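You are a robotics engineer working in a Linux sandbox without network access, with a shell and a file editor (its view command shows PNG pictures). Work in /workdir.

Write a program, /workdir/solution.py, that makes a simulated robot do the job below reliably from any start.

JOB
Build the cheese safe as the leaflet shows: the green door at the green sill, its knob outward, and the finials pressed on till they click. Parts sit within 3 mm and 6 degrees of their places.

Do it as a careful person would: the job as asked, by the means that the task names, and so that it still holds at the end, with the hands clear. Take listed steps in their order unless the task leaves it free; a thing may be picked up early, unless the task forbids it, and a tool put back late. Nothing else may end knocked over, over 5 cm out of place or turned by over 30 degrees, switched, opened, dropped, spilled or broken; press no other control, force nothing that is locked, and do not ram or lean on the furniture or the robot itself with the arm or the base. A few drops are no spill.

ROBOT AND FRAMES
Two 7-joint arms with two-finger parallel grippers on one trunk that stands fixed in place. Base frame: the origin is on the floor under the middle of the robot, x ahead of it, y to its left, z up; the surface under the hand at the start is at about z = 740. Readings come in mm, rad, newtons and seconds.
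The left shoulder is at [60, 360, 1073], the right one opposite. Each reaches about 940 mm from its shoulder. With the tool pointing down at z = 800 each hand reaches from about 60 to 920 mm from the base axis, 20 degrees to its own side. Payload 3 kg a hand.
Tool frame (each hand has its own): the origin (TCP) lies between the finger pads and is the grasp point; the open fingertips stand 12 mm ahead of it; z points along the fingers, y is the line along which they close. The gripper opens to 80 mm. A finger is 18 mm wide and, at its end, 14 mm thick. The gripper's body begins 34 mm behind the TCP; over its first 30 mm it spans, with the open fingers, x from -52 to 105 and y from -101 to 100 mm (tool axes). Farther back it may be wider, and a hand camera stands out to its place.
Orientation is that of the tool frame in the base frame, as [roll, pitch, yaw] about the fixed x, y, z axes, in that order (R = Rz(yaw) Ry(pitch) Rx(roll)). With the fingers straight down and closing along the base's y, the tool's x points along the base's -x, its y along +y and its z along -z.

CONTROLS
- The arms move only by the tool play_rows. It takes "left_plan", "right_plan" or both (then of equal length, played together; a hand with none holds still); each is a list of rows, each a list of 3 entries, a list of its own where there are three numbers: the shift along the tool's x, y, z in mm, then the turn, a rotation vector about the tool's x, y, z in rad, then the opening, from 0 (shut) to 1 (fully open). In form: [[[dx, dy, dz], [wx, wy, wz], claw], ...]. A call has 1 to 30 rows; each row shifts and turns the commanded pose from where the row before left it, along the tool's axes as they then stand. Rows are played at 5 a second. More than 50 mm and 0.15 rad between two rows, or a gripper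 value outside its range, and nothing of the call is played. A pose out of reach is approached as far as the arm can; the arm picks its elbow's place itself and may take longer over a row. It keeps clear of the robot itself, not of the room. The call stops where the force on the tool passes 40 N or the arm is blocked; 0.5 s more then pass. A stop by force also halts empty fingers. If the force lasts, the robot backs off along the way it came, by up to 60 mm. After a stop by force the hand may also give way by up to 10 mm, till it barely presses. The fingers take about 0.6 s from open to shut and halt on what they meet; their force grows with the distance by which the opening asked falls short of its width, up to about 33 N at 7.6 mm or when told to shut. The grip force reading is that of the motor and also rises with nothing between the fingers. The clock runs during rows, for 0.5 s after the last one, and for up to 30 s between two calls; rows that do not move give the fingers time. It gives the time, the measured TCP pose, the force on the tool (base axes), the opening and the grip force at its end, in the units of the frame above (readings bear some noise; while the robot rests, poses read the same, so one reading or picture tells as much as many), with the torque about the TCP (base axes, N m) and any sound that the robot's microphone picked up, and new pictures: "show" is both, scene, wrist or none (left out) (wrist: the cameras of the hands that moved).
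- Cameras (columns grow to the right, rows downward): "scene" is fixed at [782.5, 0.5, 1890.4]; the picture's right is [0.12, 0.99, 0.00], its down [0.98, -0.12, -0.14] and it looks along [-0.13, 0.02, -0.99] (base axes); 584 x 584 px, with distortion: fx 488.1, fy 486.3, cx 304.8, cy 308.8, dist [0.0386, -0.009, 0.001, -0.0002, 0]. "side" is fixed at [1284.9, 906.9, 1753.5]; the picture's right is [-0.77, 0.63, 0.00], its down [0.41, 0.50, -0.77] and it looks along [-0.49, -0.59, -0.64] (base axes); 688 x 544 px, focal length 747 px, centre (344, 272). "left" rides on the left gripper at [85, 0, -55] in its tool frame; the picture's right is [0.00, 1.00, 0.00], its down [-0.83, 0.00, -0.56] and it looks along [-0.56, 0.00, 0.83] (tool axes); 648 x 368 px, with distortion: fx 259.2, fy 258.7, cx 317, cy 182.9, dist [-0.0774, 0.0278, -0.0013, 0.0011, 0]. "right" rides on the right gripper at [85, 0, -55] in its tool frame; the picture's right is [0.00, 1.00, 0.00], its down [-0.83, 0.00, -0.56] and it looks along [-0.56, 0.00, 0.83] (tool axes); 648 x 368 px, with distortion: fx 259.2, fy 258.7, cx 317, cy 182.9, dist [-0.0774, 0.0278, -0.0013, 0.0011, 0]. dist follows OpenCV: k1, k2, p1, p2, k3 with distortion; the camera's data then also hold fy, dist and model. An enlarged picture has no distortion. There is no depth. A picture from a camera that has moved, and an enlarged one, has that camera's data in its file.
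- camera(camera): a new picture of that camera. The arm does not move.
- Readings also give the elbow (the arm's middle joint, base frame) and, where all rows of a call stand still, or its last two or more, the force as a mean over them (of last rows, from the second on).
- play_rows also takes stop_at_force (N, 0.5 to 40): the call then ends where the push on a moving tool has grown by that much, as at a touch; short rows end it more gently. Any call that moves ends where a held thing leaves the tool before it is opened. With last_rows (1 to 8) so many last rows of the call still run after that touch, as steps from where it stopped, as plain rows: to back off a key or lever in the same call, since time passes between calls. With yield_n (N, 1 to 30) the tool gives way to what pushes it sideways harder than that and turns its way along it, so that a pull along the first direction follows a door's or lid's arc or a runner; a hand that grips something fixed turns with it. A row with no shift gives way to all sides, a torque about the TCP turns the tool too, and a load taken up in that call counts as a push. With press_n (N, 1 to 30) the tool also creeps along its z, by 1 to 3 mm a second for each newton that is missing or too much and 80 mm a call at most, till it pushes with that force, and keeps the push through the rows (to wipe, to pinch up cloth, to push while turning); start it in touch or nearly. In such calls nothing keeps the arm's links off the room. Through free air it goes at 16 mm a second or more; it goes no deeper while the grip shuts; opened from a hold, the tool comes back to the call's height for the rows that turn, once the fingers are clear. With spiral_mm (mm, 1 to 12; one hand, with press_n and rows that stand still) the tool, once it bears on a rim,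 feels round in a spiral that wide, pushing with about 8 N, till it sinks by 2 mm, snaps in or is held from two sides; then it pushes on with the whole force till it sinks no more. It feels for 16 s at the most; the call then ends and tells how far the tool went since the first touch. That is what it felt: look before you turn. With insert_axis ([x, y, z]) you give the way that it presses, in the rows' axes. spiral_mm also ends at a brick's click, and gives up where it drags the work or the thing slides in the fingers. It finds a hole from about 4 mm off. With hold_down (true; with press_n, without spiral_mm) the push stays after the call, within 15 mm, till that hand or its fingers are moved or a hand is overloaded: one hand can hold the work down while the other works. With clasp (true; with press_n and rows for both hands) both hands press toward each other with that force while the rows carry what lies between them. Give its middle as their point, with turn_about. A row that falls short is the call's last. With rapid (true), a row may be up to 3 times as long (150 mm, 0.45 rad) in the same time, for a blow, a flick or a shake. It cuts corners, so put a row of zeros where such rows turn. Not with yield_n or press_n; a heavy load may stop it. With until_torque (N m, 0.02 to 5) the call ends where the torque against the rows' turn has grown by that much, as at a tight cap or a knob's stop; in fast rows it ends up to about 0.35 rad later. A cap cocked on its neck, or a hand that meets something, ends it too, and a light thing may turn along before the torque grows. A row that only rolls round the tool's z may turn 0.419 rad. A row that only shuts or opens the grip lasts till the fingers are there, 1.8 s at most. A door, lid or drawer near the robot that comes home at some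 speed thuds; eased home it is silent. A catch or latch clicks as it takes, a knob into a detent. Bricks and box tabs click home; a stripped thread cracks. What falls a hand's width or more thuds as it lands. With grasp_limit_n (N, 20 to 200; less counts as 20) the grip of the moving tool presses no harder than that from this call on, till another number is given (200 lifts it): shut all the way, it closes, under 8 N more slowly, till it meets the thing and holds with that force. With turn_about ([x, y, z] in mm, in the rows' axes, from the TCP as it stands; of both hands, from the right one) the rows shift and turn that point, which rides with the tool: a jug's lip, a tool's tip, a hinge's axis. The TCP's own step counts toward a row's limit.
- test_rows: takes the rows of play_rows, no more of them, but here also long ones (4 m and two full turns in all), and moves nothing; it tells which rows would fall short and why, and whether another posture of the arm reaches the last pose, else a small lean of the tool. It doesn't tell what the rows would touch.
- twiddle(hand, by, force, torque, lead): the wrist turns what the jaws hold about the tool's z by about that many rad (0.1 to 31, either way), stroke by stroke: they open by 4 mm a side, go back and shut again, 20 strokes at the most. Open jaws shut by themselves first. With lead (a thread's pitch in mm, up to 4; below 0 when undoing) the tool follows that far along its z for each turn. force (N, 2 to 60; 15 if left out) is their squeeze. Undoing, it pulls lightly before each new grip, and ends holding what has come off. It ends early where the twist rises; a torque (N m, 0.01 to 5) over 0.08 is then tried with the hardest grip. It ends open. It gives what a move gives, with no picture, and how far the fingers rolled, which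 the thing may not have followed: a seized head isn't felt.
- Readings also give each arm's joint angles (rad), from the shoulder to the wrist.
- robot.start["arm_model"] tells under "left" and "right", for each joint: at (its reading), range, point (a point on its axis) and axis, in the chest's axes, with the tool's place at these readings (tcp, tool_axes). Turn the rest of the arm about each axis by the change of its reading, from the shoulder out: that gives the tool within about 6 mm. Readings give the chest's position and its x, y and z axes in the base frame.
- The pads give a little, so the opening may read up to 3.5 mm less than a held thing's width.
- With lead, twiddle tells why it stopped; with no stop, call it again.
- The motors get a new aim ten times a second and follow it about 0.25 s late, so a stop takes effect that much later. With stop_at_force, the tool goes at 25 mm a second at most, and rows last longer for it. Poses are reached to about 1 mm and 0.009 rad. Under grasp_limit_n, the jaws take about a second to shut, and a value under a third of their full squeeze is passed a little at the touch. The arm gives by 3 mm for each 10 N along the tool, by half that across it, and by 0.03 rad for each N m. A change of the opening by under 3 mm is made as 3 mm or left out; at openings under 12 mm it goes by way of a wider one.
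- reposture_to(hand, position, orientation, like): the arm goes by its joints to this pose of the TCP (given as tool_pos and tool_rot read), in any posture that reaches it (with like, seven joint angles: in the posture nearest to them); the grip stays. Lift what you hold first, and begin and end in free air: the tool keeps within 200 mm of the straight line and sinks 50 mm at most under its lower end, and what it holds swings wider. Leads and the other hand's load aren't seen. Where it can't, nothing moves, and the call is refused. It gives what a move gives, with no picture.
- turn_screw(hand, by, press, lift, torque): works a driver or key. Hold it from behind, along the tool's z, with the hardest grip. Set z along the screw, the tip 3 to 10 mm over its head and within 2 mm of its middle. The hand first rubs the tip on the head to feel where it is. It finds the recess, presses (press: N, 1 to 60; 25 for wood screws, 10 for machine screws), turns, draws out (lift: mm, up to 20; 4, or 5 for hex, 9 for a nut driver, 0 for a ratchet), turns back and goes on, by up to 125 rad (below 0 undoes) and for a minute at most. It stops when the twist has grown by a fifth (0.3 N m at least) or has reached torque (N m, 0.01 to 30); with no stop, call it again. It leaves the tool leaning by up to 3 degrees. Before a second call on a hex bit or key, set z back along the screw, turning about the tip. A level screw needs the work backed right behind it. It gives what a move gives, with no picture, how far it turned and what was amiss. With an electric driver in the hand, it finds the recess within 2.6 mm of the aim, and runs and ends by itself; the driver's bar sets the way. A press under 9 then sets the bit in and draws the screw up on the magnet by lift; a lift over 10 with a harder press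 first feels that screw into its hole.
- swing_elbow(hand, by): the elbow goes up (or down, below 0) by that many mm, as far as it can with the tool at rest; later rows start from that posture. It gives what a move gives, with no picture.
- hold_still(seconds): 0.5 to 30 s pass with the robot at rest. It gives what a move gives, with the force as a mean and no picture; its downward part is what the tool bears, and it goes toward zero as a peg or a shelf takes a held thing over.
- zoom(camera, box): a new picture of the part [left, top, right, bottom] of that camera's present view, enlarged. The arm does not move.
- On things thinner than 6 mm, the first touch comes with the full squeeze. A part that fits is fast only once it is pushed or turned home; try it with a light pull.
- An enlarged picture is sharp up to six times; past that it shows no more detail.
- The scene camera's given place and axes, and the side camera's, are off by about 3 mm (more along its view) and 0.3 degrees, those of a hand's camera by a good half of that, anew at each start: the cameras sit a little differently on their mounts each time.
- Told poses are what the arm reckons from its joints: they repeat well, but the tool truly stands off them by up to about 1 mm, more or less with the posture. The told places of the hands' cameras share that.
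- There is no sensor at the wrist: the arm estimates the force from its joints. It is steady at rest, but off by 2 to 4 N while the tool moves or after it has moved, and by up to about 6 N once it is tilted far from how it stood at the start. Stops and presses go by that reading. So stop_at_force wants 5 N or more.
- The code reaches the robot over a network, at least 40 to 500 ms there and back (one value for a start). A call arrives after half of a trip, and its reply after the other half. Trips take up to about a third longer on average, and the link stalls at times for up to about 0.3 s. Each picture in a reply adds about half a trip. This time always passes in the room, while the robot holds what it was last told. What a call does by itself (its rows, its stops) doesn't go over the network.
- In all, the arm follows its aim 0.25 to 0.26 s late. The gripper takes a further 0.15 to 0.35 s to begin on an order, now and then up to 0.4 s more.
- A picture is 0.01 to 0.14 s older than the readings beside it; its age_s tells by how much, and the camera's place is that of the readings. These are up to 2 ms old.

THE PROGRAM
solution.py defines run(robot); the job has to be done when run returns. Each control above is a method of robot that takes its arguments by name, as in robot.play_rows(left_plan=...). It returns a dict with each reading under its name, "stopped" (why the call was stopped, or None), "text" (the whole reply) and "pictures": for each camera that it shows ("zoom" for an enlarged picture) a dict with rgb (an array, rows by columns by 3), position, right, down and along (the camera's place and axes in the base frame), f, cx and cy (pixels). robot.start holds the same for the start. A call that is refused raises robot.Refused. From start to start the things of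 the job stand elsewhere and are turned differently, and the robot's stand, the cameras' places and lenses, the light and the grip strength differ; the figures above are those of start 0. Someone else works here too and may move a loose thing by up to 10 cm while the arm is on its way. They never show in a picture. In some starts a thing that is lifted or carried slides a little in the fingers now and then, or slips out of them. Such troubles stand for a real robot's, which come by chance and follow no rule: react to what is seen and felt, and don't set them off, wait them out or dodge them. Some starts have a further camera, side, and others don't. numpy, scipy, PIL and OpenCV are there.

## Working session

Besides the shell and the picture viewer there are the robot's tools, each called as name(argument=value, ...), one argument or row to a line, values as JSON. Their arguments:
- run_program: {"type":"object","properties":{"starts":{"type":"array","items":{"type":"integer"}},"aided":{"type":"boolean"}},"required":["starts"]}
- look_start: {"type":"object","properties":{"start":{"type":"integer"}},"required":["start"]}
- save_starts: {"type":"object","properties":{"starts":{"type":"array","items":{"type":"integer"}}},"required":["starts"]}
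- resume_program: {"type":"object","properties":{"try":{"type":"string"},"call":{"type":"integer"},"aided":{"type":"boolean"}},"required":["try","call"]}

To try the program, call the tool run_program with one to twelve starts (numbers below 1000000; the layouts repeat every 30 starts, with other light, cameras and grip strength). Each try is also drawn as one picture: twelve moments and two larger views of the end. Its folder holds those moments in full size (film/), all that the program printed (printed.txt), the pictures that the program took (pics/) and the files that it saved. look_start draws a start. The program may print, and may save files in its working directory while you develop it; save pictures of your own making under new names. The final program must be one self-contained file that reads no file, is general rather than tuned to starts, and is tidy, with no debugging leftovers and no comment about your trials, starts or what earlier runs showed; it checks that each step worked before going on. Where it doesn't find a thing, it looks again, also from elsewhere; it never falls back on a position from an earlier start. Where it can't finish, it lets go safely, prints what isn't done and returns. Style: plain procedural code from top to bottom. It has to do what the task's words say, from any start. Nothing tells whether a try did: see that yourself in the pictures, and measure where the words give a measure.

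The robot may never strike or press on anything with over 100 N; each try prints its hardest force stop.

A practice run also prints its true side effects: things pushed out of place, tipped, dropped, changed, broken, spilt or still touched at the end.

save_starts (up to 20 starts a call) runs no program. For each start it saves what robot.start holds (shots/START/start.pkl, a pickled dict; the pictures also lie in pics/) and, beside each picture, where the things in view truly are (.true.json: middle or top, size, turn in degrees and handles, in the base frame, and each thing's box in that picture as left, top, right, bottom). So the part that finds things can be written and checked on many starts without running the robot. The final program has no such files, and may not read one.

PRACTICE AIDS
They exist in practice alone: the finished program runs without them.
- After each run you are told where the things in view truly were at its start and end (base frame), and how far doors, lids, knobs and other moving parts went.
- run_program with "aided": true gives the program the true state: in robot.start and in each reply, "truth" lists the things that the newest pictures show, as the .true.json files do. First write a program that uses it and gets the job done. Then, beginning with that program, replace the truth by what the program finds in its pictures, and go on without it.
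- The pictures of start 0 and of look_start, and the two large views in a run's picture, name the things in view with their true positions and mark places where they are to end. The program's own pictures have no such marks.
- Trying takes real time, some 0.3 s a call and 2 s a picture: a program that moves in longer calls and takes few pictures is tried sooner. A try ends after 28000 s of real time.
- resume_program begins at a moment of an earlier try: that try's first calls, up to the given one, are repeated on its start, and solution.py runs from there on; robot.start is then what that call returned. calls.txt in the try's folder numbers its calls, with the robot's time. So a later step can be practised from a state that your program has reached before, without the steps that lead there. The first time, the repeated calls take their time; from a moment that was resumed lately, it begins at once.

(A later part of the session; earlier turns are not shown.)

```bash
cd /workdir; sed -n 400,744p src/g_job.py
```

```text
        high = max(carrying_height(name, dict(plan, grip=inverse(thing["pose"]) @ tool(hand))), plan["high"])
        way = [at_height(pose, high) for pose in (plan["pick"] @ shift(0, 0, -plan["slant"]), *plan["across"])]
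        nearest = np.argmin([sum(apart(pose, at_height(tool(hand), high))) for pose in way])
        play(hand, [at_height(STATE["aim"][hand], high)], 20)
        play(hand, way[nearest::-1])
        move(hand, at_height(way[0], min(high, tool(hand)[2, 3])))
    if not plan or plan["bearer"] != "rack":
        feel_to(hand, raised(STATE["aim"][hand], TABLE - room_of(name)[:, 2].min() - 4), 6)
    elif thing["kind"] in FLAT:
        measure_panel(name, "rack")
        if lean(thing["pose"]) > 5:
            straighten(name, THINGS["rack"]["pose"] @ plan["home"])
        slide_in(name, "rack", plan["home"], SLOT_DEEP)
    else:
        feel_in(name, "rack", plan["home"], SLOT_DEEP)
    let_go(name, plan["opening"] if plan else 50)


def free_hands():
    for hand in HANDS:
        if held_by(hand):
            put_back(held_by(hand))
        elif tool(hand)[2, 3] < CLEAR - 5:
            set_jaws(hand, min(max(STATE["opening"][hand], reading(hand, "width") + 12, 36), OPEN))
            slant = max((0, SLANT), key=lambda slant: min(way_gaps(tool(hand)[None], PALM, obstacles_but(), slant)[0], 0))
            play(hand, [backed(STATE["aim"][hand], max(slant, 40), slant)], SLOW)


def uncovered(name, poses):
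    """For each pose, whether the thing would be clear there of the other loose posts and finials."""
    strays = [b for other in loose("post", "finial") if other != name for b in boxes_of(other)]
    return gaps(np.array(poses), SHAPES[THINGS[name]["kind"]]["bulk"], strays) > 0 if strays else np.ones(len(poses), bool)


def plans_to_seats(name, seat_costs):
    kind = THINGS[name]["kind"]
    seats = THINGS["floor"]["pose"] @ SEATS[kind]
    goals = [(cost, seats[k], set_in) for k, cost in seat_costs.items() if upright(name) and uncovered(name, seats)[k]]
    return carry_plans(name, GRIPS[kind], goals, 44 if kind in FLAT else 20)


def supposing(poses, question):
    """The answer to the question if things were at these poses."""
    now = {name: THINGS[name]["pose"] for name in poses}
    for name, pose in poses.items():
        THINGS[name]["pose"] = pose
    answer = question()
    for name, pose in now.items():
        THINGS[name]["pose"] = pose
    return answer


def plans_to_pass(name):
    """Ways to lift a post, however it lies, for the other hand to take."""
    goals = [(0, THINGS[name]["pose"], pass_and_set_in)]
    return chain(carry_plans(name, FALLEN_POST_GRIPS + GRIPS["post"], goals, 14), hemmed_plans(name, HEMMED_POST_GRIPS, goals))


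def can_lift(name):
    return next(plans_to_pass(name), None) is not None


def room_choices(name, possible):
    """Moves of as few standing posts as may be, to free seats or into the rack, after which something is possible with a fallen one."""
    standing, possible = [other for other in named("post") if other != name and upright(other)], partial(possible, name)
    gone = (dict.fromkeys(group, np.eye(4)) for size in (1, 2, 3) for group in combinations(standing, size))
    gone = next((poses for poses in gone if supposing(poses, possible)), {})
    places = [(0, THINGS["floor"]["pose"] @ SEATS["post"][k][None], set_in) for k in free_seats("post")]
    places += [(6, THINGS["rack"]["pose"] @ shift(x, 100, 26) @ spins(90), set_in_rack) for x in RACK_SLOTS]
    for other in gone:
        goals = [(cost, pose, finish) for cost, poses, finish in places
                 if uncovered(other, poses)[0] and supposing({**gone, other: poses[0]}, possible) for pose in poses]
        yield other, partial(carry_plans, grips=GRIPS["post"], goals=goals, spare=20)


def plans_to_ledge(name):
    """Ways to stand a finial on the edge of the safe's roof."""
    goals = [(0, THINGS["floor"]["pose"] @ ledge, set_down) for ledge in LEDGES]
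    return carry_plans(name, GRIPS["finial"] if upright(name) else LYING_FINIAL_GRIPS, goals, 14)


def barred_later(name, pose):
    """Whether a finial at this pose could not be taken once the safe is roofed."""
    roofed = {other: THINGS["floor"]["pose"] @ seat for kind in SEATS for other, seat in zip(named(kind), SEATS[kind])}
    return supposing({**roofed, name: pose}, lambda: next(plans_to_ledge(name), {"cost": np.inf})["cost"] > 8)


def plans_aside(name):
    """Ways to put a finial down in the open, on or beside the roof board, so that it can be taken from there."""
    board, pose = THINGS["board"]["pose"], THINGS[name]["pose"]
    side = np.sign(carry(inverse(board), THINGS["floor"]["pose"][:3, 3])[1])
    spots = [carry(board, (x, -side * 180, 0)) for x in (10, 90)] + [carry(board, (118, -side * y, BOARD_THICK)) for y in (0, 70)]
    rests = [np.eye(4)] if upright(name) else [shift(0, 0, 16) @ spin @ turn("y", 90) @ shift(*-FINIAL_MIDDLE) for spin in spins(45)]
    poses = np.array([shift(*spot) @ rest for spot in spots for rest in rests])
    room = gaps(poses, FINIAL["bulk"], boxes_but(name, "board"))
    goals = [(0, goal, set_down) for gap, goal in zip(room, poses) if gap > 20 and not barred_later(name, goal)]
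    if upright(name):
        return carry_plans(name, GRIPS["finial"], goals, 12)
    if lean(pose) > 150:
        return carry_plans(name, UPENDED_FINIAL_GRIPS, goals, 12)
    return chain(carry_plans(name, LYING_FINIAL_GRIPS, goals, 12), *(hemmed_plans(name, rough_grips(name), goals, slant) for slant in (0, SLANT)))


def carry_out(name, plans):
    plan = approach(name, plans)
    STATE["in work"] = name
    take(name, plan)
    plan["finish"](name, plan)
    STATE["in work"] = None


def carry_first(choices):
    """Carries out the first of the (name, way to plan) for which there is a plan, and tells whether there was one."""
    for name, way in choices:
        plans = way(name)
        first = next(plans, None)
        if first:
            carry_out(name, chain([first], plans))
            return True
    return False


def carry_next(choices):
    if not carry_first(choices):
        raise Trouble("there is no way to take the next part")


def drag(hand, start, change, force):
    """Presses the fingertips on what they touch at start and draws it by the change of pose; gives the change that they made."""
    made = np.eye(4)
    come_down(hand, raised(start, 15))
    if feel_to(hand, raised(start, -6), 6, GENTLE) > 2:
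        before = tool(hand)
        for _ in range(3):
            bear_down(hand, force)
            if not play(hand, [at_height(change @ before, STATE["aim"][hand][2, 3])], step=6):
                break
        made = tool(hand) @ inverse(before)
    play(hand, [raised(STATE["aim"][hand], 35)], step=SLOW)
    move(hand, raised(STATE["aim"][hand], 160))
    return made


def drag_plan(name):
    """A way to slide a post that lies level, lengthwise or toward the robot, to where it can be lifted: the hand, its pose and the shift."""
    pose, obstacles = THINGS[name]["pose"], obstacles_but(name)
    if abs(lean(pose) - 90) > 4:
        return None
    middle, axis = (pose @ POST_MIDDLE)[:3, 3], unit(pose[:3, 2] * [1, 1, 0])
    tips = [shift(0, 0, 9 * abs(np.sin(tilt * DEG))) @ DOWN @ turn("y", tilt) @ shift(0, 0, -12) for tilt in range(-56, 57, 8)]
    starts = each_of([along(UP, middle + 12 * UP + lead * axis, axis) for lead in (0, -30, 30, -58, 58)], spins(15), tips)
    starts = starts[gaps(starts, PALM, obstacles) > 0]
    leads = (carry_each(starts, [0, 0, 12]) - middle) @ axis
    costs = np.array([pose_costs(hand, raised(starts, 4), 0, obstacles) for hand in HANDS]) - 4 * starts[:, 2, 2] ** 2
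    for way in [length * toward for length in (50, 80, 110, 140) for toward in (axis, -axis, *spins(30)[4:9, :3, 0])]:
        steps = np.array([shift(*way * part + 4 * UP) for part in np.linspace(0, 1, 9)])
        if top_under(middle + way) == top_under(middle) and gaps(steps @ pose, POST["bulk"], obstacles).min() > -1:
            straight = (np.abs(leads) < 1) | (np.sign(leads) * (unit(way) @ axis) > 0.9)
            totals = np.where(straight, costs + variety(costs.shape), np.inf)
            for hand, total in zip(HANDS, totals):
                for step in steps[::-4]:
                    total[total < np.inf] += pose_costs(hand, step @ starts[total < np.inf], 0, obstacles)
            if np.isfinite(totals).any() and supposing({name: shift(*way) @ pose}, partial(can_lift, name)):
                which, best = np.unravel_index(totals.argmin(), totals.shape)
                return HANDS[which], starts[best], way
    return None


def drag_out(name):
    """Slides a lying post to where it can be lifted, and tells whether there was a way to.
    The touch is light, since what the post lies on could slide along; so all is looked at again afterwards."""
    plan = drag_plan(name)
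    if plan:
        hand, start, way = plan
        postures, costs = postures_for(STATE["arm"][hand], start[None])
        park(other_hand(hand))
        STATE["opening"][hand] = 0
        travel(hand, aloft(hand, start), postures[0, costs.argmin()])
        move(hand, at_height(start, CLEAR))
        set_pose(name, drag(hand, start, shift(*way), 0) @ THINGS[name]["pose"])
        take_stock(STATE["setbacks"])
    return plan is not None


def get_at(name):
    """Does the next thing that helps a hand to a fallen post, and tells whether there was one."""
    return carry_first(room_choices(name, can_lift)) or drag_out(name) or carry_first(room_choices(name, drag_plan))


def seat_choices(kind):
    """Shares out the free seats among the loose parts so that all are within reach; parts out of the rack and hard ones come first."""
    names, seats = loose(kind), free_seats(kind)
    costs = np.array([[next(plans_to_seats(name, {k: 0}), {"cost": 50})["cost"] for k in seats] for name in names])
    for row, column in sorted(zip(*linear_sum_assignment(costs)), key=lambda pair: (THINGS[names[pair[0]]]["on"] == "rack", -(costs[pair] % 50))):
        yield names[row], partial(plans_to_seats, seat_costs={k: 0 if k == seats[column] else 10 for k in seats})


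def read_posts(names):
    """Finds which way these posts' grooves face, unless that is known; one that is wrong in the safe counts as loose again."""
    names = [name for name in names if not THINGS[name].get("read")]
    views = look_round(np.vstack([room_of(name) for name in names]), 3 if names[0] in built() else 2) if names else []
    for name in names:
        seat = THINGS[name]["pose"]
        read_grooves(name, views)
        if name in built():
            THINGS[name].update({"pose": seat} if apart(seat, THINGS[name]["pose"])[1] < 45 else {"on": None})


def place_posts():
    for _ in range(16):
        read_posts(loose("post") or named("post"))
        if not loose("post"):
            return
        fallen = [name for name in loose("post") if not upright(name)]
        if not carry_first((name, plans_to_pass) for name in fallen) and not any(map(get_at, fallen)):
            carry_next(chain(seat_choices("post"), [(name, plans_to_pass) for name in loose("post") if upright(name)]))
    raise Trouble("the posts would not all go in")


def place_roof():
    """The held roof hides the safe, so the hand that is to carry it looks first."""
    hand = next(plans_to_seats("roof", {0: 0}), {"hand": "left"})["hand"]
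    refit_bearer("floor", look_round(room_of("floor") + 100 * UP, 2, [hand]))
    carry_out("roof", plans_to_seats("roof", {0: 0}))


def place_finials():
    for name in loose("finial"):
        with suppress(Trouble):
            inspect_finial(name)
    for _ in range(16):
        if not free_seats("finial"):
            return
        ways = [partial(plans_to_seats, seat_costs=dict.fromkeys(free_seats("finial"), 0)), plans_to_ledge, plans_aside]
        carry_next((name, way) for way in ways for name in loose("finial"))
    raise Trouble("the finials would not all go on")


def press_finials():
    """Presses on the finials, the doubtful ones first, till a click has been heard for each."""
    for name in sorted(named("finial"), key=lambda name: THINGS[name].get("clicked", False)):
        if STATE["clicks"] < len(CORNERS):
            press_head(name)
    if STATE["clicks"] < len(CORNERS):
        raise Trouble("a finial has not clicked")


def clear_strays():
    """Moves aside each finial that lies too close to the floor, as far as the fingers can get at it yet."""
    for name in loose("finial"):
        if np.abs(carry(inverse(THINGS["floor"]["pose"]) @ THINGS[name]["pose"], FINIAL_MIDDLE)[:2]).max() < 230:
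            inspect_finial(name)
            plans = list(islice(plans_aside(name), 10)) if barred_later(name, THINGS[name]["pose"]) else []
            if plans:
                carry_out(name, plans)


def draw_floor_near(force):
    """Slides the floor, pressing on it with the force, to the middle between rack and roof board, near enough for both arms."""
    floor, rack = THINGS["floor"]["pose"], THINGS["rack"]["pose"]
    middle = (rack[:3, 3] + THINGS["roof"]["pose"][:3, 3]) / 2
    if built() or floor[0, 3] < max(rack[0, 3] - 35, 600) + 30:
        return
    home = shift(max(rack[0, 3] - 35, 600), middle[1], floor[2, 3]) @ turn("z", heading(rack) + np.round((heading(floor) - heading(rack)) / 90) * 90)
    toward = unit(carry(inverse(floor), home[:3, 3]))
    grips = np.concatenate([shift(*toward * lead + 12 * UP) @ spins(90) @ DOWN for lead in (20, 55, -15)])
    costs = {hand: sum(pose_costs(hand, raised(end, 8) @ grips, OPEN, obstacles_but("floor")) for end in (floor, home)) for hand in HANDS}
    if not np.isfinite(list(costs.values())).any():
        return
    hand, best = easiest({hand: cost + np.repeat([0, 0, 2], 4) for hand, cost in costs.items()})
    grip = grips[best]
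    STATE["opening"][hand] = 64
    travel(hand, at_height(home @ grip, HIGH))
    move(hand, raised(floor @ grip, 190))
    find_again("floor", [look(hand, room_of("floor", 60))])
    if apart(floor, THINGS["floor"]["pose"])[0] > 12:
        return
    floor = THINGS["floor"]["pose"]
    set_pose("floor", at_height(levelled(drag(hand, floor @ grip, home @ inverse(floor), force) @ floor), floor[2, 3]))
    find_again("floor", [look(hand, room_of("floor", 80))])


def take_stock(round_number):
    """Looks over the table for the safe and for each part whose place is in doubt."""
    overview = survey(round_number)
    if not THINGS:
        find_kit(overview, round_number < 2)
    else:
        find_again("floor", overview)
        for name in ("rack", "board"):
            with suppress(Trouble):
                find_again(name, overview)
    in_work = STATE.pop("in work", None)
    for name in loose(*SEATS):
        if name == in_work or (name in named("post") and THINGS[name]["on"] is None):
            lose(name)
    for name in missing("panel", "door", "roof"):
        find_slab(name, overview)
    for name in missing("post"):
        if name not in THINGS:
            find_posts(STATE["lost at"][name])
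    if missing("post"):
        raise Trouble("a post was not found")
    for name in missing("finial"):
        find_finial(name, overview)


def build():
    for force in (16, 20, 24, 20, 16, 24):
        draw_floor_near(force)
    if loose("roof"):
        clear_strays()
    place_posts()
    for kind in FLAT:
        while loose(kind):
            carry_next(seat_choices(kind))
    if loose("roof"):
        place_roof()
    place_finials()
    press_finials()


def run(robot):
    begin(robot)
    for hand in HANDS:
        calibrate(hand)
    for round_number in range(ROUNDS):
        try:
            free_hands()
            take_stock(round_number)
            build()
            break
        except (Trouble, robot.Refused) as trouble:
            print("Taking stock again:", trouble)
            STATE["setbacks"] += 1
        if STATE["setbacks"] > PATIENCE:
            break
    for step in (free_hands, free_hands, partial(park, "left"), partial(park, "right")):
        try:
            step()
        except (Trouble, robot.Refused) as trouble:
            print("While drawing back:", trouble)
    undone = [f"the {name} is not in place" for name in PARTS if name not in built()]
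    undone += ["not every finial has clicked"] * (STATE["clicks"] < len(CORNERS))
    print("Not done: " + "; ".join(undone) if undone else "The cheese safe is built.")
```

```bash
cd /workdir; cat src/a_geometry.py
```

```text
from contextlib import suppress
from functools import partial, reduce
from itertools import chain, combinations, islice

import cv2
import numpy as np
from scipy.ndimage import binary_fill_holes, distance_transform_edt, gaussian_filter, map_coordinates
from scipy.optimize import linear_sum_assignment
from scipy.spatial.transform import Rotation
from scipy.stats import qmc

# ---------------------------------------------------------------- poses (4 x 4, mm)

DEG = np.pi / 180
UP = np.array([0.0, 0.0, 1.0])


def frame(rotation=None, position=(0, 0, 0)):
    pose = np.eye(4)
    if rotation is not None:
        pose[:3, :3] = rotation
    pose[:3, 3] = position
    return pose


def shift(x, y, z):
    return frame(None, (x, y, z))


def turn(axis, degrees):
    return frame(Rotation.from_euler(axis, degrees, degrees=True).as_matrix())


def spins(step):
    return np.array([turn("z", a) for a in range(0, 360, step)])


def each_of(*choices):
    """All poses that are made of one from each list in turn."""
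    return reduce(lambda a, b: (a[:, None] @ b).reshape(-1, 4, 4), map(np.array, choices))


def raised(pose, height):
    return shift(0, 0, height) @ pose


def inverse(pose):
    return np.linalg.inv(pose)


def carry(pose, points):
    return np.asarray(points, float) @ pose[:3, :3].T + pose[:3, 3]


def carry_each(poses, point):
    return poses[:, :3, :3] @ point + poses[:, :3, 3]


def unit(vectors):
    vectors = np.asarray(vectors, float)
    return vectors / (np.linalg.norm(vectors, axis=-1, keepdims=True) + 1e-12)


def rotvec(rotation):
    return Rotation.from_matrix(rotation).as_rotvec()


def heading(pose):
    return np.arctan2(pose[1, 0], pose[0, 0]) / DEG


def euler(pose):
    rest = turn("z", -heading(pose)) @ pose
    return [float(np.arctan2(-rest[1, 2], rest[1, 1])), float(np.arctan2(-rest[2, 0], rest[0, 0])), float(heading(pose) * DEG)]


def lean(pose):
    return np.arccos(np.clip(pose[2, 2], -1, 1)) / DEG


def levelled(pose):
    """The pose stood upright."""
    return along(UP, pose[:3, 3], pose[:3, 0])


def apart(a, b):
    """Distance (mm) and angle (degrees) between two poses."""
    return np.linalg.norm(a[:3, 3] - b[:3, 3]), np.linalg.norm(rotvec(a[:3, :3].T @ b[:3, :3])) / DEG


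def along(axis, position, x_near=(1.0, 0.0, 0.0)):
    """The pose at position whose z is axis and whose x is nearest to x_near."""
    z = unit(axis)
    y = np.cross(z, x_near)
    y = unit(y if np.linalg.norm(y) > 1e-3 else np.cross(z, [0.3, 0.5, 0.8]))
    return frame(np.column_stack([np.cross(y, z), y, z]), position)


# ---------------------------------------------------------------- shapes
# A shape has straight edges, turned solids (axis point and a profile of radius, height), and
# boxes (pose, half sizes) that stand for it where it hides things or is in the way.

def box(xs, ys, zs):
    spans = np.array([xs, ys, zs], float)
    return shift(*spans.mean(1)), np.abs(spans[:, 1] - spans[:, 0]) / 2


def placed(pose, boxes):
    return [(pose @ centre, half) for centre, half in boxes]


def outline(points):
    points = np.array(points, float)
    return list(np.stack([points, np.roll(points, -1, 0)], 1))


def rectangle(xs, ys):
    return [(xs[0], ys[0]), (xs[1], ys[0]), (xs[1], ys[1]), (xs[0], ys[1])]


def level(corners, z):
    return outline([(x, y, z) for x, y in corners])


def prism(corners, low, high):
    return level(corners, low) + level(corners, high) + [np.array([(x, y, low), (x, y, high)]) for x, y in corners]


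def circle(x, y, z, radius):
    return level([(x + radius * np.cos(a), y + radius * np.sin(a)) for a in np.arange(20) * 18 * DEG], z)


def shape(edges=(), boxes=(), turned=(), bulk=()):
    """bulk: further boxes, around the turned solids, that are in the way but hide nothing."""
    return {"edges": np.array(edges, float).reshape(-1, 2, 3), "boxes": list(boxes),
            "turned": [(np.array(at, float), np.array(profile, float)) for at, profile in turned],
            "bulk": list(boxes) + list(bulk)}


def combined(parts):
    """One shape made of several (shape, pose); turned solids must stand upright in it."""
    return {"edges": np.concatenate([carry(pose, model["edges"]) for model, pose in parts]),
            "boxes": [b for model, pose in parts for b in placed(pose, model["boxes"])],
            "turned": [(carry(pose, at), profile) for model, pose in parts for at, profile in model["turned"]],
            "bulk": [b for model, pose in parts for b in placed(pose, model["bulk"])]}


def corners_of(boxes):
    signs = np.array([(x, y, z) for x in (-1, 1) for y in (-1, 1) for z in (-1, 1)])
    return np.concatenate([carry(pose, signs * half) for pose, half in boxes])


def within(points, boxes, margin=0):
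    """Which points lie within one of the boxes or the margin round it."""
    return np.any([(np.abs(carry(inverse(pose), points)) < half + margin).all(-1) for pose, half in boxes], 0)


TABLE = 740.0
PITCH = 80.0          # from the middle of the safe to a post, along each axis
FLOOR_THICK = 24.0
BOARD_THICK = 12.0
TENON = 12.0
POST_HIGH = 140.0     # from shoulder to shoulder
PIN_TOP = 168.0
PANEL_HIGH = 138.0
ROOF_THICK = 12.0
FINIAL_HIGH = 33.0
CORNERS = [(-PITCH, -PITCH), (PITCH, -PITCH), (PITCH, PITCH), (-PITCH, PITCH)]

# Floor: origin in the middle of its top, x toward the sill.
FLOOR = shape(
    prism(rectangle((-105, 105), (-105, 105)), -FLOOR_THICK, 0) + level(rectangle((-58, 58), (-58, 58)), 1.2)
    + level(rectangle((89.5, 105), (-50, 50)), 0.2)
    + [e for x, y in CORNERS for e in level(rectangle((x - 7.1, x + 7.1), (y - 7.1, y + 7.1)), 0)],
    [box((-105, 105), (-105, 105), (-FLOOR_THICK, 0))])

# Post: origin in the middle of its lower shoulder, grooves toward +x and +y.
POST = shape(
    prism([(-12, -12), (12, -12), (12, -3.6), (6.3, -3.6), (6.3, 3.6), (12, 3.6), (12, 12), (3.6, 12), (3.6, 6.3),
           (-3.6, 6.3), (-3.6, 12), (-12, 12)], 0, POST_HIGH) + prism(rectangle((-7, 7), (-7, 7)), 1 - TENON, 0),
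    [box((-12, 6.3), (-12, 6.3), (0, POST_HIGH)), box((-12, 12), (-12, -3.6), (0, POST_HIGH)),
     box((-12, -3.6), (-12, 12), (0, POST_HIGH)), box((3.6, 12), (3.6, 12), (0, POST_HIGH)),
     box((-7, 7), (-7, 7), (-TENON, 0))],
    [((0, 0, 0), [(5, POST_HIGH), (5, PIN_TOP - 2), (3, PIN_TOP)])],
    [box((-5, 5), (-5, 5), (POST_HIGH, PIN_TOP))])
POST_ENDS = shape([e for e in prism(rectangle((-7, 7), (-7, 7)), 1 - TENON, -2) if e[0, 2] < -2], POST["boxes"],
                  [((0, 0, 0), [(5, POST_HIGH + 4), (5, PIN_TOP - 2), (3, PIN_TOP)])])
POST_SHAFT = shape([np.clip(e, (-99, -99, 20), (99, 99, 120)) for e in POST["edges"] if np.ptp(e[:, 2]) == POST_HIGH], POST["boxes"])
POST_TOP = shape([np.maximum(e, (-99, -99, POST_HIGH - 35)) for e in POST["edges"] if e[:, 2].max() == POST_HIGH], POST["boxes"], POST["turned"])
POST_FOOT = shape([np.minimum(e, (99, 99, 30)) for e in POST["edges"] if e[:, 2].min() <= 0], POST["boxes"])
POST_MIDDLE = shift(0, 0, POST_HIGH / 2)

# Panel and door: origin in the middle of the lower edge, x across it (toward the door's knob).
PANEL_EDGES = (prism(rectangle((-3, 3), (-73, 73)), 4, PANEL_HIGH - 4) + prism(rectangle((-3, 3), (-57, 57)), 16, 122)
               + level(rectangle((-2, 2), (-71, 71)), 0) + level(rectangle((-2, 2), (-71, 71)), PANEL_HIGH))
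PANEL_RAILS = [box((-3, 3), (-73, -57), (4, 134)), box((-3, 3), (57, 73), (4, 134)),
               box((-3, 3), (-73, 73), (4, 16)), box((-3, 3), (-73, 73), (122, 134)), box((-0.4, 0.4), (-60, 60), (14, 124))]
PANEL_SLAB = box((-3, 3), (-73, 73), (0, PANEL_HIGH))
PANEL_FEET = np.array([(0.0, -72.0, 0.0), (0.0, 72.0, 0.0)])
PANEL = shape(PANEL_EDGES, PANEL_RAILS, (), [PANEL_SLAB])
KNOB_EDGES = [carry(shift(0, 0, 129) @ turn("y", 90), e) for e in circle(0, 0, 9.3, 5.7) + circle(0, 0, 14, 5.7)]
KNOB_EDGES += [np.array([(x0, side * y, 129), (x1, side * y, 129)]) for side in (-1, 1) for x0, x1, y in ((3, 9, 2.5), (10, 13.5, 6))]
DOOR = shape(PANEL_EDGES + KNOB_EDGES, PANEL_RAILS + [box((10, 13.5), (-4, 4), (125, 133))], (), [PANEL_SLAB, box((3, 15), (-6, 6), (123, 135))])
KNOB = shape(KNOB_EDGES, DOOR["boxes"])

# Roof: origin in the middle of its underside.
ROOF = shape(
    prism(rectangle((-104.6, 104.6), (-104.6, 104.6)), 0, ROOF_THICK) + [e for x, y in CORNERS for e in circle(x, y, ROOF_THICK, 6)],
    [box((-104.6, 104.6), (-104.6, 104.6), (0, ROOF_THICK))],
    [((0, 0, 0), [(20, 12), (20, 15.5), (12.8, 16), (12.8, 44.5), (17, 47.5), (14, 54.8)])],
    [box((-17, 17), (-17, 17), (12, 55))])

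# Finial: origin in the middle of its foot, z toward its head.
FINIAL_PROFILE = [(11, 0), (12, 1.5), (12, 18), (9.1, 21), (11, 26), (8.1, 31.2)]
FINIAL = shape(circle(0, 0, 0, 5.4), (), [((0, 0, 0), FINIAL_PROFILE)], [box((-11, 11), (-11, 11), (0, FINIAL_HIGH))])
FINIAL_RIMS = np.array([circle(0, 0, z, radius) for radius, z in FINIAL_PROFILE])[:, :, 0]
FINIAL_MIDDLE = np.array([0.0, 0.0, 15.0])

# Rack: origin on the table under its middle, x along the rows of slots, y toward the posts' row.
RACK_SLOTS = (-105, -35, 35, 105)
SLOT_DEEP = 16.0
RACK = shape(
    prism(rectangle((-140, 140), (-135, 135)), 0, BOARD_THICK) + prism(rectangle((-125, 125), (80, 120)), BOARD_THICK, 26)
    + prism(rectangle((-125, 125), (-125, 45)), BOARD_THICK, 28),
    [box((-140, 140), (-135, 135), (0, BOARD_THICK)), box((-125, 125), (80, 120), (0, 26)),
     box((-125, 125), (-125, 45), (0, 28))])

# Roof board: origin on the table under its middle, x toward the finials' end.
BOARD = shape(prism(rectangle((-150, 150), (-125, 125)), 0, BOARD_THICK), [box((-150, 150), (-125, 125), (0, BOARD_THICK))],
              (), [box((-120, 60), (-90, 90), (0, BOARD_THICK + 10))])

# Leaflet: origin on the table under its middle, x toward its printed side; it leans back.
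LEAFLET = shape(outline([(96.5, -211, 3), (96.5, 211, 3), (-56, 211, 265), (-56, -211, 265)]), (), (),
                placed(shift(96.5, 0, 3) @ turn("y", -30.2), [box((-40, 4), (-220, 220), (-6, 318))])
                + [box((-110, 60 - 41 * k), (-220, 220), (0, 70 * (k + 1))) for k in range(4)])

SHAPES = {"floor": FLOOR, "post": POST, "panel": PANEL, "door": DOOR, "roof": ROOF, "finial": FINIAL,
          "rack": RACK, "board": BOARD, "leaflet": LEAFLET}

# The hand, in the tool's frame.
OPEN = 80.0
FINGER_EDGES = np.array([
    [(8.6, 9.35, 9.8), (8.6, 9.35, -4.6)], [(9.0, 14.2, 8.3), (8.8, 14.3, -4.6)], [(8.5, 9.0, 10.35), (8.5, 2.0, 10.35)],
    [(8.8, 14.3, -5.2), (8.8, 9.6, -5.2)], [(8.3, 8.0, -5.35), (-7.7, 8.0, -5.35)], [(-8.1, 7.6, -5.35), (-8.1, 1.0, -5.35)]])
PALM = [box((-20, 20), (-102, 102), (-60, -34)), box((-28, 28), (-104, 104), (-110, -60)),
        box((-53, -28), (-19, 19), (-84, -42)), (shift(93, 0, -64) @ turn("y", -34), np.array([14.0, 15.0, 16.0])),
        box((28, 90), (-15, 15), (-100, -66)), box((-70, 70), (-70, 70), (-160, -108))]


def finger_boxes(width):
    return [box((-x, x), side * (width / 2 + np.array(ys)), zs) for side in (-1, 1)
            for x, ys, zs in ((9, (0, 14), (-6, 12)), (11, (8, 27), (-34, -5)))]
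```

```bash
cd /workdir; cat src/e_motion.py
```

```text
# ---------------------------------------------------------------- moving and looking

FAST, SLOW, GENTLE = 45.0, 9.0, 3.0   # mm a row


class Trouble(Exception):
    """A step did not go as it should."""


def reading(hand, what):
    return STATE["reading"][f"{hand}_{what}"]


def tool(hand):
    return frame(Rotation.from_euler("xyz", reading(hand, "tool_rot")).as_matrix(), reading(hand, "tool_pos"))


def set_pose(name, pose):
    """Notes where a thing is, and takes along what it bears."""
    change = pose @ inverse(THINGS[name]["pose"])
    THINGS[name]["pose"] = pose
    for other, thing in THINGS.items():
        if thing["on"] == name:
            set_pose(other, change @ thing["pose"])


def lose(name):
    """Forgets where a thing is, but for where to begin looking."""
    STATE["lost at"][name] = THINGS.pop(name)["pose"]


def held_by(hand):
    return next((name for name, thing in THINGS.items() if thing["on"] == hand), None)


def note(hand, reply, aim=None):
    """Takes in a reply. Rows start from the commanded pose, which readings tell only roughly, so it is reckoned along."""
    before = tool(hand)
    STATE["reading"] = reply
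    heard = str(reply.get("heard"))
    STATE["clicks"] += heard.count("snap") + heard.count("click") - heard.count("pop")
    now, held = tool(hand), held_by(hand)
    if held:
        set_pose(held, now @ inverse(before) @ THINGS[held]["pose"])
    if aim is None or np.abs(now[:3, 3] - aim[:3, 3]).max() > 1.1 or apart(now, aim)[1] > 0.8:
        STATE["aim"][hand] = now
    else:
        STATE["aim"][hand] = shift(*(0.2 * (now[:3, 3] - aim[:3, 3]))) @ aim
    if held and reading(hand, "width") < 0.8:
        lose(held)
        raise Trouble(f"the {held} slipped out of the fingers")


def play(hand, poses, step=FAST, rests=1, **options):
    """Leads the tool through the poses; gives why it was stopped, or None."""
    claw, at, rows, aims = STATE["opening"][hand] / OPEN, STATE["aim"][hand], [], []
    for pose in poses:
        mm, degrees = apart(at, pose)
        count = int(max(1, np.ceil(mm / step), np.ceil(degrees / min(step / 4, 8))))
        way, spin = (pose[:3, 3] - at[:3, 3]) / count, rotvec(at[:3, :3].T @ pose[:3, :3]) / count
        for _ in range(count):
            rows.append([(at[:3, :3].T @ way).tolist(), spin.tolist(), claw])
            at = frame(at[:3, :3] @ Rotation.from_rotvec(spin).as_matrix(), at[:3, 3] + way)
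            aims.append(at)
    rows += [[[0, 0, 0], [0, 0, 0], claw]] * rests
    aims += [at] * rests
    for first in range(0, len(rows), 30):
        reply = STATE["robot"].play_rows(**{f"{hand}_plan": rows[first:first + 30]}, **options)
        note(hand, reply, None if reply["stopped"] else aims[first:first + 30][-1])
        if reply["stopped"]:
            return reply["stopped"]
    return None


def reaches(hand, poses):
    """Whether the arm says that it can follow the poses from where it stands."""
    steps = [inverse(a) @ b for a, b in zip([STATE["aim"][hand], *poses], poses)]
    reply = STATE["robot"].test_rows(**{f"{hand}_plan": [[s[:3, 3].tolist(), rotvec(s[:3, :3]).tolist(), 1] for s in steps]})
    return "every row is in reach" in reply["text"]


def move(hand, *poses, step=FAST):
    """A move through free air."""
    stopped = play(hand, poses, step)
    if not stopped and apart(tool(hand), poses[-1])[0] > 3:
        stopped = play(hand, poses[-1:], step)
    if stopped or apart(tool(hand), poses[-1])[0] > 6:
        raise Trouble(f"the {hand} hand did not get where it should: {stopped or 'it fell short'}")


def feel_to(hand, pose, force, step=4.0):
    """A slow move that ends at a touch; gives how many mm were left."""
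    play(hand, [pose], step, stop_at_force=force)
    return apart(tool(hand), pose)[0]


def come_down(hand, pose):
    """A move down among the things, slow enough to do no harm if one is not where it was seen."""
    if feel_to(hand, pose, 14, 20) > 5:
        raise Trouble(f"the {hand} hand met something on its way down")


def set_jaws(hand, opening):
    STATE["opening"][hand] = opening
    if play(hand, [], rests=2):
        play(hand, [], rests=2)


def rise(hand, z, step=FAST):
    if STATE["aim"][hand][2, 3] < z - 1:
        move(hand, at_height(STATE["aim"][hand], z), step=step)


def reposture(hand, pose, posture):
    """Goes by the joints to the pose, in about that posture; tells whether the arm found a way."""
    try:
        note(hand, STATE["robot"].reposture_to(hand=hand, position=pose[:3, 3].tolist(), orientation=euler(pose), like=[float(q) for q in posture]))
    except STATE["robot"].Refused:
        return False
    return True


def travel(hand, pose, posture=None):
    """Takes a hand, high over everything, to a pose in a fresh posture; if need be, with its fingers down on the way."""
    start = STATE["aim"][hand]
    if start[2, 3] < aloft(hand, start)[2, 3] - 3:
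        play(hand, [at_height(start, max(start[2, 3], CLEAR)), aloft(hand, start)])
    if tool(hand)[2, 3] < HIGH - 25:
        play(hand, [aloft(hand, start) @ turn("z", -30 * np.sign(reading(hand, "joint angles")[6] - REST_POSTURE[6]))])
    if tool(hand)[2, 3] < HIGH - 25:
        raise Trouble(f"the {hand} hand cannot rise")
    if abs(reading(hand, "width") - STATE["opening"][hand]) > 5:
        set_jaws(hand, STATE["opening"][hand])
    if posture is None:
        postures, costs = postures_for(STATE["arm"][hand], pose[None])
        posture = postures[0, costs.argmin()]
    if not reposture(hand, pose, posture):
        here, there = (along(-UP, end[:3, 3], np.cross(UP, end[:3, 1])) for end in (tool(hand), pose))
        for stop, like in ((here, reading(hand, "joint angles")), (there, posture), (pose, posture)):
            if not reposture(hand, stop, like):
                play(hand, [stop])
    if apart(tool(hand), pose)[0] > 6:
        raise Trouble(f"the {hand} hand did not get where it should: {STATE['reading']['stopped']}")


def park(hand):
    """Takes a hand out of the other's way, with its camera toward the work."""
    pose = shift(370, 620 * SIDE[hand], HIGH + 90) @ turn("z", -70 * SIDE[hand]) @ DOWN @ turn("y", -30)
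    if apart(tool(hand), pose)[0] > 20:
        travel(hand, pose)


def other_hand(hand):
    return HANDS[hand == "left"]


def camera_view(camera):
    """What the camera would see now, without a picture."""
    view = STATE["camera"][camera]
    return dict(view, pose=tool(camera) @ view["pose"]) if camera in HANDS else view


def look(camera, points=None):
    """A new picture; with points, an enlarged one of the part that holds them."""
    if points is None:
        picture = STATE["robot"].camera(camera=camera)["pictures"][camera]
    else:
        view = camera_view(camera)
        pixels = np.clip(project(view, points), 0, view["size"])
        half = np.minimum(np.maximum(np.ptp(pixels, axis=0), view["size"] / 6) / 2, view["size"] / 2)
        middle = np.clip((pixels.min(0) + pixels.max(0)) / 2, half, view["size"] - half)
        corners = [int(round(v)) for v in (*(middle - half), *(middle + half))]
        picture = STATE["robot"].zoom(camera=camera, box=corners)["pictures"]["zoom"]
    view = as_view(picture, STATE["correction"].get(camera, (0, 0, 0)))
    view["hands"] = [b for hand in HANDS for b in placed(tool(hand), finger_boxes(reading(hand, "width")) + (PALM if hand != camera else []))]
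    view["hiders"] = view["hands"] + [b for name in map(held_by, HANDS) if name for b in boxes_of(name)]
    return view


def look_round(points, count, hands=HANDS, stereo=False):
    """Enlarged pictures of the points from several sides, by the hand that gets there most easily.
    With stereo, two more are taken a little aside of each."""
    middle, obstacles = points.mean(0), obstacles_but()
    poses = np.array([shift(middle[0], middle[1], max(HIGH, middle[2] + 170)) @ turn("z", yaw) @ shift(-back, 0, 0) @ DOWN
                      for yaw in range(0, 360, 30) for back in ((100, 160, 260) if stereo else (-20, 40, 120, 260))])
    eyes = carry_each(poses, STATE["camera"]["left"]["pose"][:3, 3])
    blockers = [b for b in obstacles if not hidden(middle, middle[None] + 1e-3, [(b[0], b[1] + 8)])[0]]
    unseen = np.array([hidden(eye, (points + middle) / 2, blockers).mean() for eye in eyes])
    far = np.linalg.norm((poses[:, :3, 3] - middle)[:, :2], axis=1) > 200
    costs = {hand: pose_costs(hand, poses, OPEN, obstacles) + 6 * unseen + 6 * far + variety(len(poses)) for hand in hands}
    hand = min(hands, key=lambda h: np.sort(np.minimum(costs[h], 9))[:12].sum())
    cost, views = costs[hand], []
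    park(other_hand(hand))
    STATE["opening"][hand] = OPEN
    for _ in range(count):
        best = np.argmin(cost + np.array([apart(tool(hand), pose)[1] for pose in poses]) / 400)
        if not np.isfinite(cost[best]):
            raise Trouble("no hand can look there")
        travel(hand, poses[best])
        views.append(look(hand, points))
        for step in (shift(-40, 0, 0), shift(0, 40 * SIDE[hand], 0)) if stereo else ():
            play(hand, [step @ poses[best]])
            views.append(look(hand, points))
        cost = cost + 20 * np.maximum(0.55 - np.linalg.norm(unit(eyes - middle) - unit(eyes[best] - middle), axis=1), 0)
    return views


def look_across(hand, points, normal):
    """An enlarged picture of the points from the hand's own side of the table, as nearly along the normal as it can be had."""
    middle = points.mean(0)
    poses = np.array([shift(middle[0], middle[1], HIGH + 90) @ turn("z", -yaw * SIDE[hand]) @ shift(-400, 0, 0) @ DOWN @ turn("y", -25)
                      for yaw in range(50, 121, 10)])
    cost = pose_costs(hand, poses, OPEN, obstacles_but()) - 8 * np.abs(unit((poses[:, :3, 3] - middle) * [1, 1, 0]) @ normal)
    if np.isfinite(cost.min()) and apart(tool(hand), poses[cost.argmin()])[0] > 30:
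        with suppress(Trouble):
            travel(hand, poses[cost.argmin()])
    return look(hand, points)


def calibrate(hand):
    """Finds from the hand's own fingers how far its camera sits off the told place."""
    model = shape([(FINGER_EDGES + [0, reading(hand, "width") / 2, 0]) * [1, side, 1] for side in (-1, 1)])
    view = look(hand, carry(tool(hand), np.concatenate([model["edges"][:, 0] + d for d in (-6, 6)])))
    seen, support = fit([dict(view, hiders=[])], model, tool(hand), (5, 5, 5, 0, 0, 0))
    if support > 0.45:
        STATE["correction"][hand] = (tool(hand)[:3, 3] - seen[:3, 3]) @ view["pose"][:3, :3]


def begin(robot):
    STATE.update(robot=robot, reading=robot.start, correction={}, camera={}, clicks=0, setbacks=0, dice=np.random.default_rng(0))
    THINGS.clear()
    STATE["arm"] = {hand: arm_model(robot.start, hand) for hand in HANDS}
    STATE["aim"] = {hand: tool(hand) for hand in HANDS}
    STATE["opening"] = {hand: OPEN for hand in HANDS}
    STATE["lost at"] = {}
    for camera, picture in robot.start["pictures"].items():
        view = as_view(picture)
        STATE["camera"][camera] = dict(view, pose=inverse(tool(camera)) @ view["pose"]) if camera in HANDS else view
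```

```bash
cd /workdir; ls runs/042_start6 | head -30; ls runs/042_start6/pics | sed -n '1,40p' | tr '\n' ' '; grep -v "^TRUTH\|^FOUND\|fit_post\|  fit[0-9]" runs/042_start6/log.txt | cut -c1-170 | tail -50; cat dev/q_case.py dev/r_*.py dev/t_*.py
```

```text
calls.pkl
calls.txt
film
film.png
fits.pkl
log.txt
pics
printed.txt
solution.py
things1.pkl
things10.pkl
things11.pkl
things12.pkl
things13.pkl
things14.pkl
things15.pkl
things16.pkl
things17.pkl
things18.pkl
things19.pkl
things2.pkl
things20.pkl
things21.pkl
things22.pkl
things23.pkl
things24.pkl
things25.pkl
things26.pkl
things27.pkl
things28.pkl
1002_left.json 1002_left.png 1004_left.json 1004_left.png 1007_right.json 1007_right.png 1009_right.json 1009_right.png 1011_scene.json 1011_scene.png 1012_side.json 1012_side.png 1014_zoom.json 1014_zoom.png 1016_zoom.json 1016_zoom.png 1018_zoom.json 1018_zoom.png 1020_zoom.json 1020_zoom.png 1022_zoom.json 1022_zoom.png 1024_zoom.json 1024_zoom.png 1026_zoom.json 1026_zoom.png 1028_zoom.json 1028_zoom.png 1030_zoom.json 1030_zoom.png 1033_zoom.json 1033_zoom.png 1035_zoom.json 1035_zoom.png 1037_zoom.json 1037_zoom.png 1038_scene.json 1038_scene.png 1039_side.json 1039_side.png DRAG #774 left tilt 56 want [-50.0, -1.0, 0.0] made [-51.0, -0.0, -0.0]
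    #819 r [525.4, -139.7, 794.5] F[1.5, 1.6, -0.7] w0.0 {'stop_at_force': 6} | stopped in row 6 (right hand): TOUCH
DRAG #823 right tilt 56 want [-50.0, -1.0, 0.0] made [-48.0, -1.0, -2.0]
    #871 r [524.8, -137.6, 790.1] F[-0.5, 1.5, -0.5] w0.0 {'stop_at_force': 6} | stopped in row 8 (right hand): TOUCH
      true#873 board [598, -201, 754] 90
DRAG #875 right tilt 56 want [-50.0, -1.0, 0.0] made [-48.0, -1.0, -0.0]
Taking stock again: the posts would not all go in
    #959 l [491.2, -141.1, 790.0] F[-0.7, -0.5, -0.6] w0.0 {'stop_at_force': 6} | stopped in row 7 (left hand): TOUCH
DRAG #963 left tilt 16 want [-50.0, -1.0, 0.0] made [-49.0, -1.0, -2.0]
    #1008 l [486.0, -142.3, 790.5] F[-1.5, 0.6, 0.6] w0.0 {'stop_at_force': 6} | stopped in row 9 (left hand): TOUCH
DRAG #1011 left tilt 24 want [-50.0, -1.0, 0.0] made [-50.0, -1.0, 0.0]
    #1057 l [489.1, -143.9, 789.8] F[-1.7, -0.1, 0.4] w0.0 {'stop_at_force': 6} | stopped in row 8 (left hand): TOUCH
DRAG #1060 left tilt 16 want [-50.0, -1.0, 0.0] made [-50.0, -1.0, 0.0]
    #1105 l [486.0, -141.3, 790.5] F[-0.5, -1.2, 2.3] w0.0 {'stop_at_force': 6} | stopped in row 8 (left hand): TOUCH
DRAG #1108 left tilt 24 want [-50.0, -1.0, 0.0] made [-51.0, -1.0, 0.0]
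    #1153 l [488.1, -142.0, 790.1] F[-0.8, -0.1, 1.0] w0.0 {'stop_at_force': 6} | stopped in row 8 (left hand): TOUCH
DRAG #1156 left tilt 16 want [-50.0, -1.0, 0.0] made [-50.0, -0.0, 0.0]
    #1201 l [487.6, -143.5, 789.8] F[-0.2, 0.3, 0.8] w0.0 {'stop_at_force': 6} | stopped in row 8 (left hand): TOUCH
DRAG #1204 left tilt 16 want [-50.0, -1.0, 0.0] made [-49.0, -1.0, -0.0]
CARRY post 4 #1243 left c12.3 pass_and_set_in grip [-6.0, 0.0, 138.0] tilt 20 thick 24 slant 0
#1246 t4022 plan post 4: left c12.3 to pass_and_set_in [479.0, -142.0] h138 tilt 20/20 yaw 1/1 q[1.2, 0.2, -0.3, 1.9, -0.3, 0.9, 1.1] w24
    #1251 l [479.3, -141.5, 782.4] F[-1.0, 1.4, 1.5] w37.8 {'stop_at_force': 10} | stopped in row 7 (left hand): TOUCH
Taking stock again: the fingers met something near the post 4
      true#1252 panel [557, -242, 821] 90 t7; board [599, -201, 754] 90
Taking stock again: a post was not found
    #1331 l [485.5, -144.1, 790.5] F[0.0, -1.0, 1.7] w0.0 {'stop_at_force': 6} | stopped in row 8 (left hand): TOUCH
DRAG #1334 left tilt 24 want [-50.0, -1.0, 0.0] made [-50.0, -1.0, -0.0]
CARRY post 4 #1373 left c12.9 pass_and_set_in grip [-0.0, -6.0, 138.0] tilt 20 thick 24 slant 0
#1376 t4382 plan post 4: left c12.9 to pass_and_set_in [479.0, -143.0] h138 tilt 20/20 yaw -179/-179 q[0.6, 0.2, 0.4, 1.8, -0.5, 0.9, -1.9] w24
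    #1381 l [479.2, -142.7, 782.7] F[-0.1, -0.2, 1.6] w38.1 {'stop_at_force': 10} | stopped in row 8 (left hand): TOUCH
Taking stock again: the fingers met something near the post 4
CARRY post 4 #1423 left c12.6 pass_and_set_in grip [-0.0, -6.0, 138.0] tilt 30 thick 24 slant 0
#1427 t4515 plan post 4: left c12.6 to pass_and_set_in [478.0, -143.0] h138 tilt 30/30 yaw -179/-179 q[1.2, 0.2, -0.3, 1.9, -0.5, 0.8, -1.8] w24
    #1432 l [478.6, -142.9, 783.0] F[-1.2, -0.7, 2.1] w38.1 {'stop_at_force': 10} | stopped in row 7 (left hand): TOUCH
Taking stock again: the fingers met something near the post 4
      true#1433 door [717, -240, 820] 90 t7; panel [642, -242, 821] 90 t7; panel [558, -242, 821] 90 t7
CARRY post 4 #1473 left c13.3 pass_and_set_in grip [-6.0, 0.0, 138.0] tilt 20 thick 24 slant 0
#1476 t4641 plan post 4: left c13.3 to pass_and_set_in [479.0, -143.0] h138 tilt 20/20 yaw -179/-179 q[1.2, 0.2, -0.3, 1.8, -0.3, 0.9, -2.0] w24
    #1481 l [479.8, -143.5, 782.2] F[1.3, -0.7, 1.1] w38.4 {'stop_at_force': 10} | stopped in row 7 (left hand): TOUCH
Taking stock again: the fingers met something near the post 4
      true#1482 door [718, -241, 820] 91 t7; panel [642, -243, 821] 91 t7; panel [558, -243, 821] 91 t7; panel [502, -244, 821] 91 t7; board [600, -202, 754] 91
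    #1527 l [485.9, -143.5, 789.7] F[-1.4, -1.6, 1.8] w0.0 {'stop_at_force': 6} | stopped in row 8 (left hand): TOUCH
DRAG #1530 left tilt 16 want [-50.0, -1.0, 0.0] made [-50.0, -1.0, 1.0]
CARRY post 4 #1570 left c16.2 pass_and_set_in grip [-6.0, 0.0, 138.0] tilt 20 thick 24 slant 0
#1574 t4909 plan post 4: left c16.2 to pass_and_set_in [479.0, -144.0] h138 tilt 20/20 yaw -179/-179 q[1.2, 0.2, -0.3, 1.8, -0.3, 0.9, -2.0] w24
    #1579 l [480.3, -144.1, 782.3] F[-2.2, -1.8, 0.4] w38.1 {'stop_at_force': 10} | stopped in row 8 (left hand): TOUCH
Taking stock again: the fingers met something near the post 4
      true#1580 panel [643, -243, 821] 91 t7; panel [559, -243, 821] 91 t7; panel [503, -245, 821] 91 t7
Not done: the post 4 is not in place; the panel 1 is not in place; the panel 2 is not in place; the panel 3 is not in place; the door is not in place; the roof is not in 
calls 1585 sim 4934.8 real 5226
RESUME=('041',6,1,"add_thing('post 1',THINGS['floor']['pose']@min(SEATS['post'],key=lambda s:np.linalg.norm((THINGS['floor']['pose']@s)[:2,3]-[535,-6]))); assert note_seat('post 1')")
_begin=begin
def begin(robot):
    class R: pass
    r=R(); r.start=pickle.load(open(f'/workdir/shots/{RESUME[1]}/start.pkl','rb'))
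    _begin(r); STATE.update(robot=robot,reading=robot.start); STATE['aim']={h:tool(h) for h in HANDS}
    STATE['opening']={h:min(reading(h,'width'),80) for h in HANDS}
    T,_=pickle.load(open(f'/workdir/runs/{RESUME[0]}_start{RESUME[1]}/things{RESUME[2]}.pkl','rb')); THINGS.update(T)
    exec(RESUME[3])
    STATE['setbacks']=1
_take=take
def take(name,plan):
    _take(name,plan)
    if name.startswith('post') and not DEV.get('dropped') and len(built())==int(abs(STATE['robot'].start['left_tool_pos'][0]))%3:
        DEV['dropped']=1; hand=plan['hand']; R=THINGS['rack']['pose']
        move(hand,*plan['across'][::-1],at_height(plan['pick'],plan['high']))
        s=1 if int(abs(STATE['robot'].start['left_tool_pos'][1]))%2 else -1
        P=THINGS[name]['pose']; goal=R@shift(-s*70,62.5,50)@turn('y',s*9)@frame(R[:3,:3].T@P[:3,:3])
        move_held(name,raised(goal,170),20); move_held(name,goal,9)
        THINGS[name]['on']=None; set_jaws(hand,60); move(hand,raised(STATE['aim'][hand],120)); raise Trouble('DROP in trough')
```

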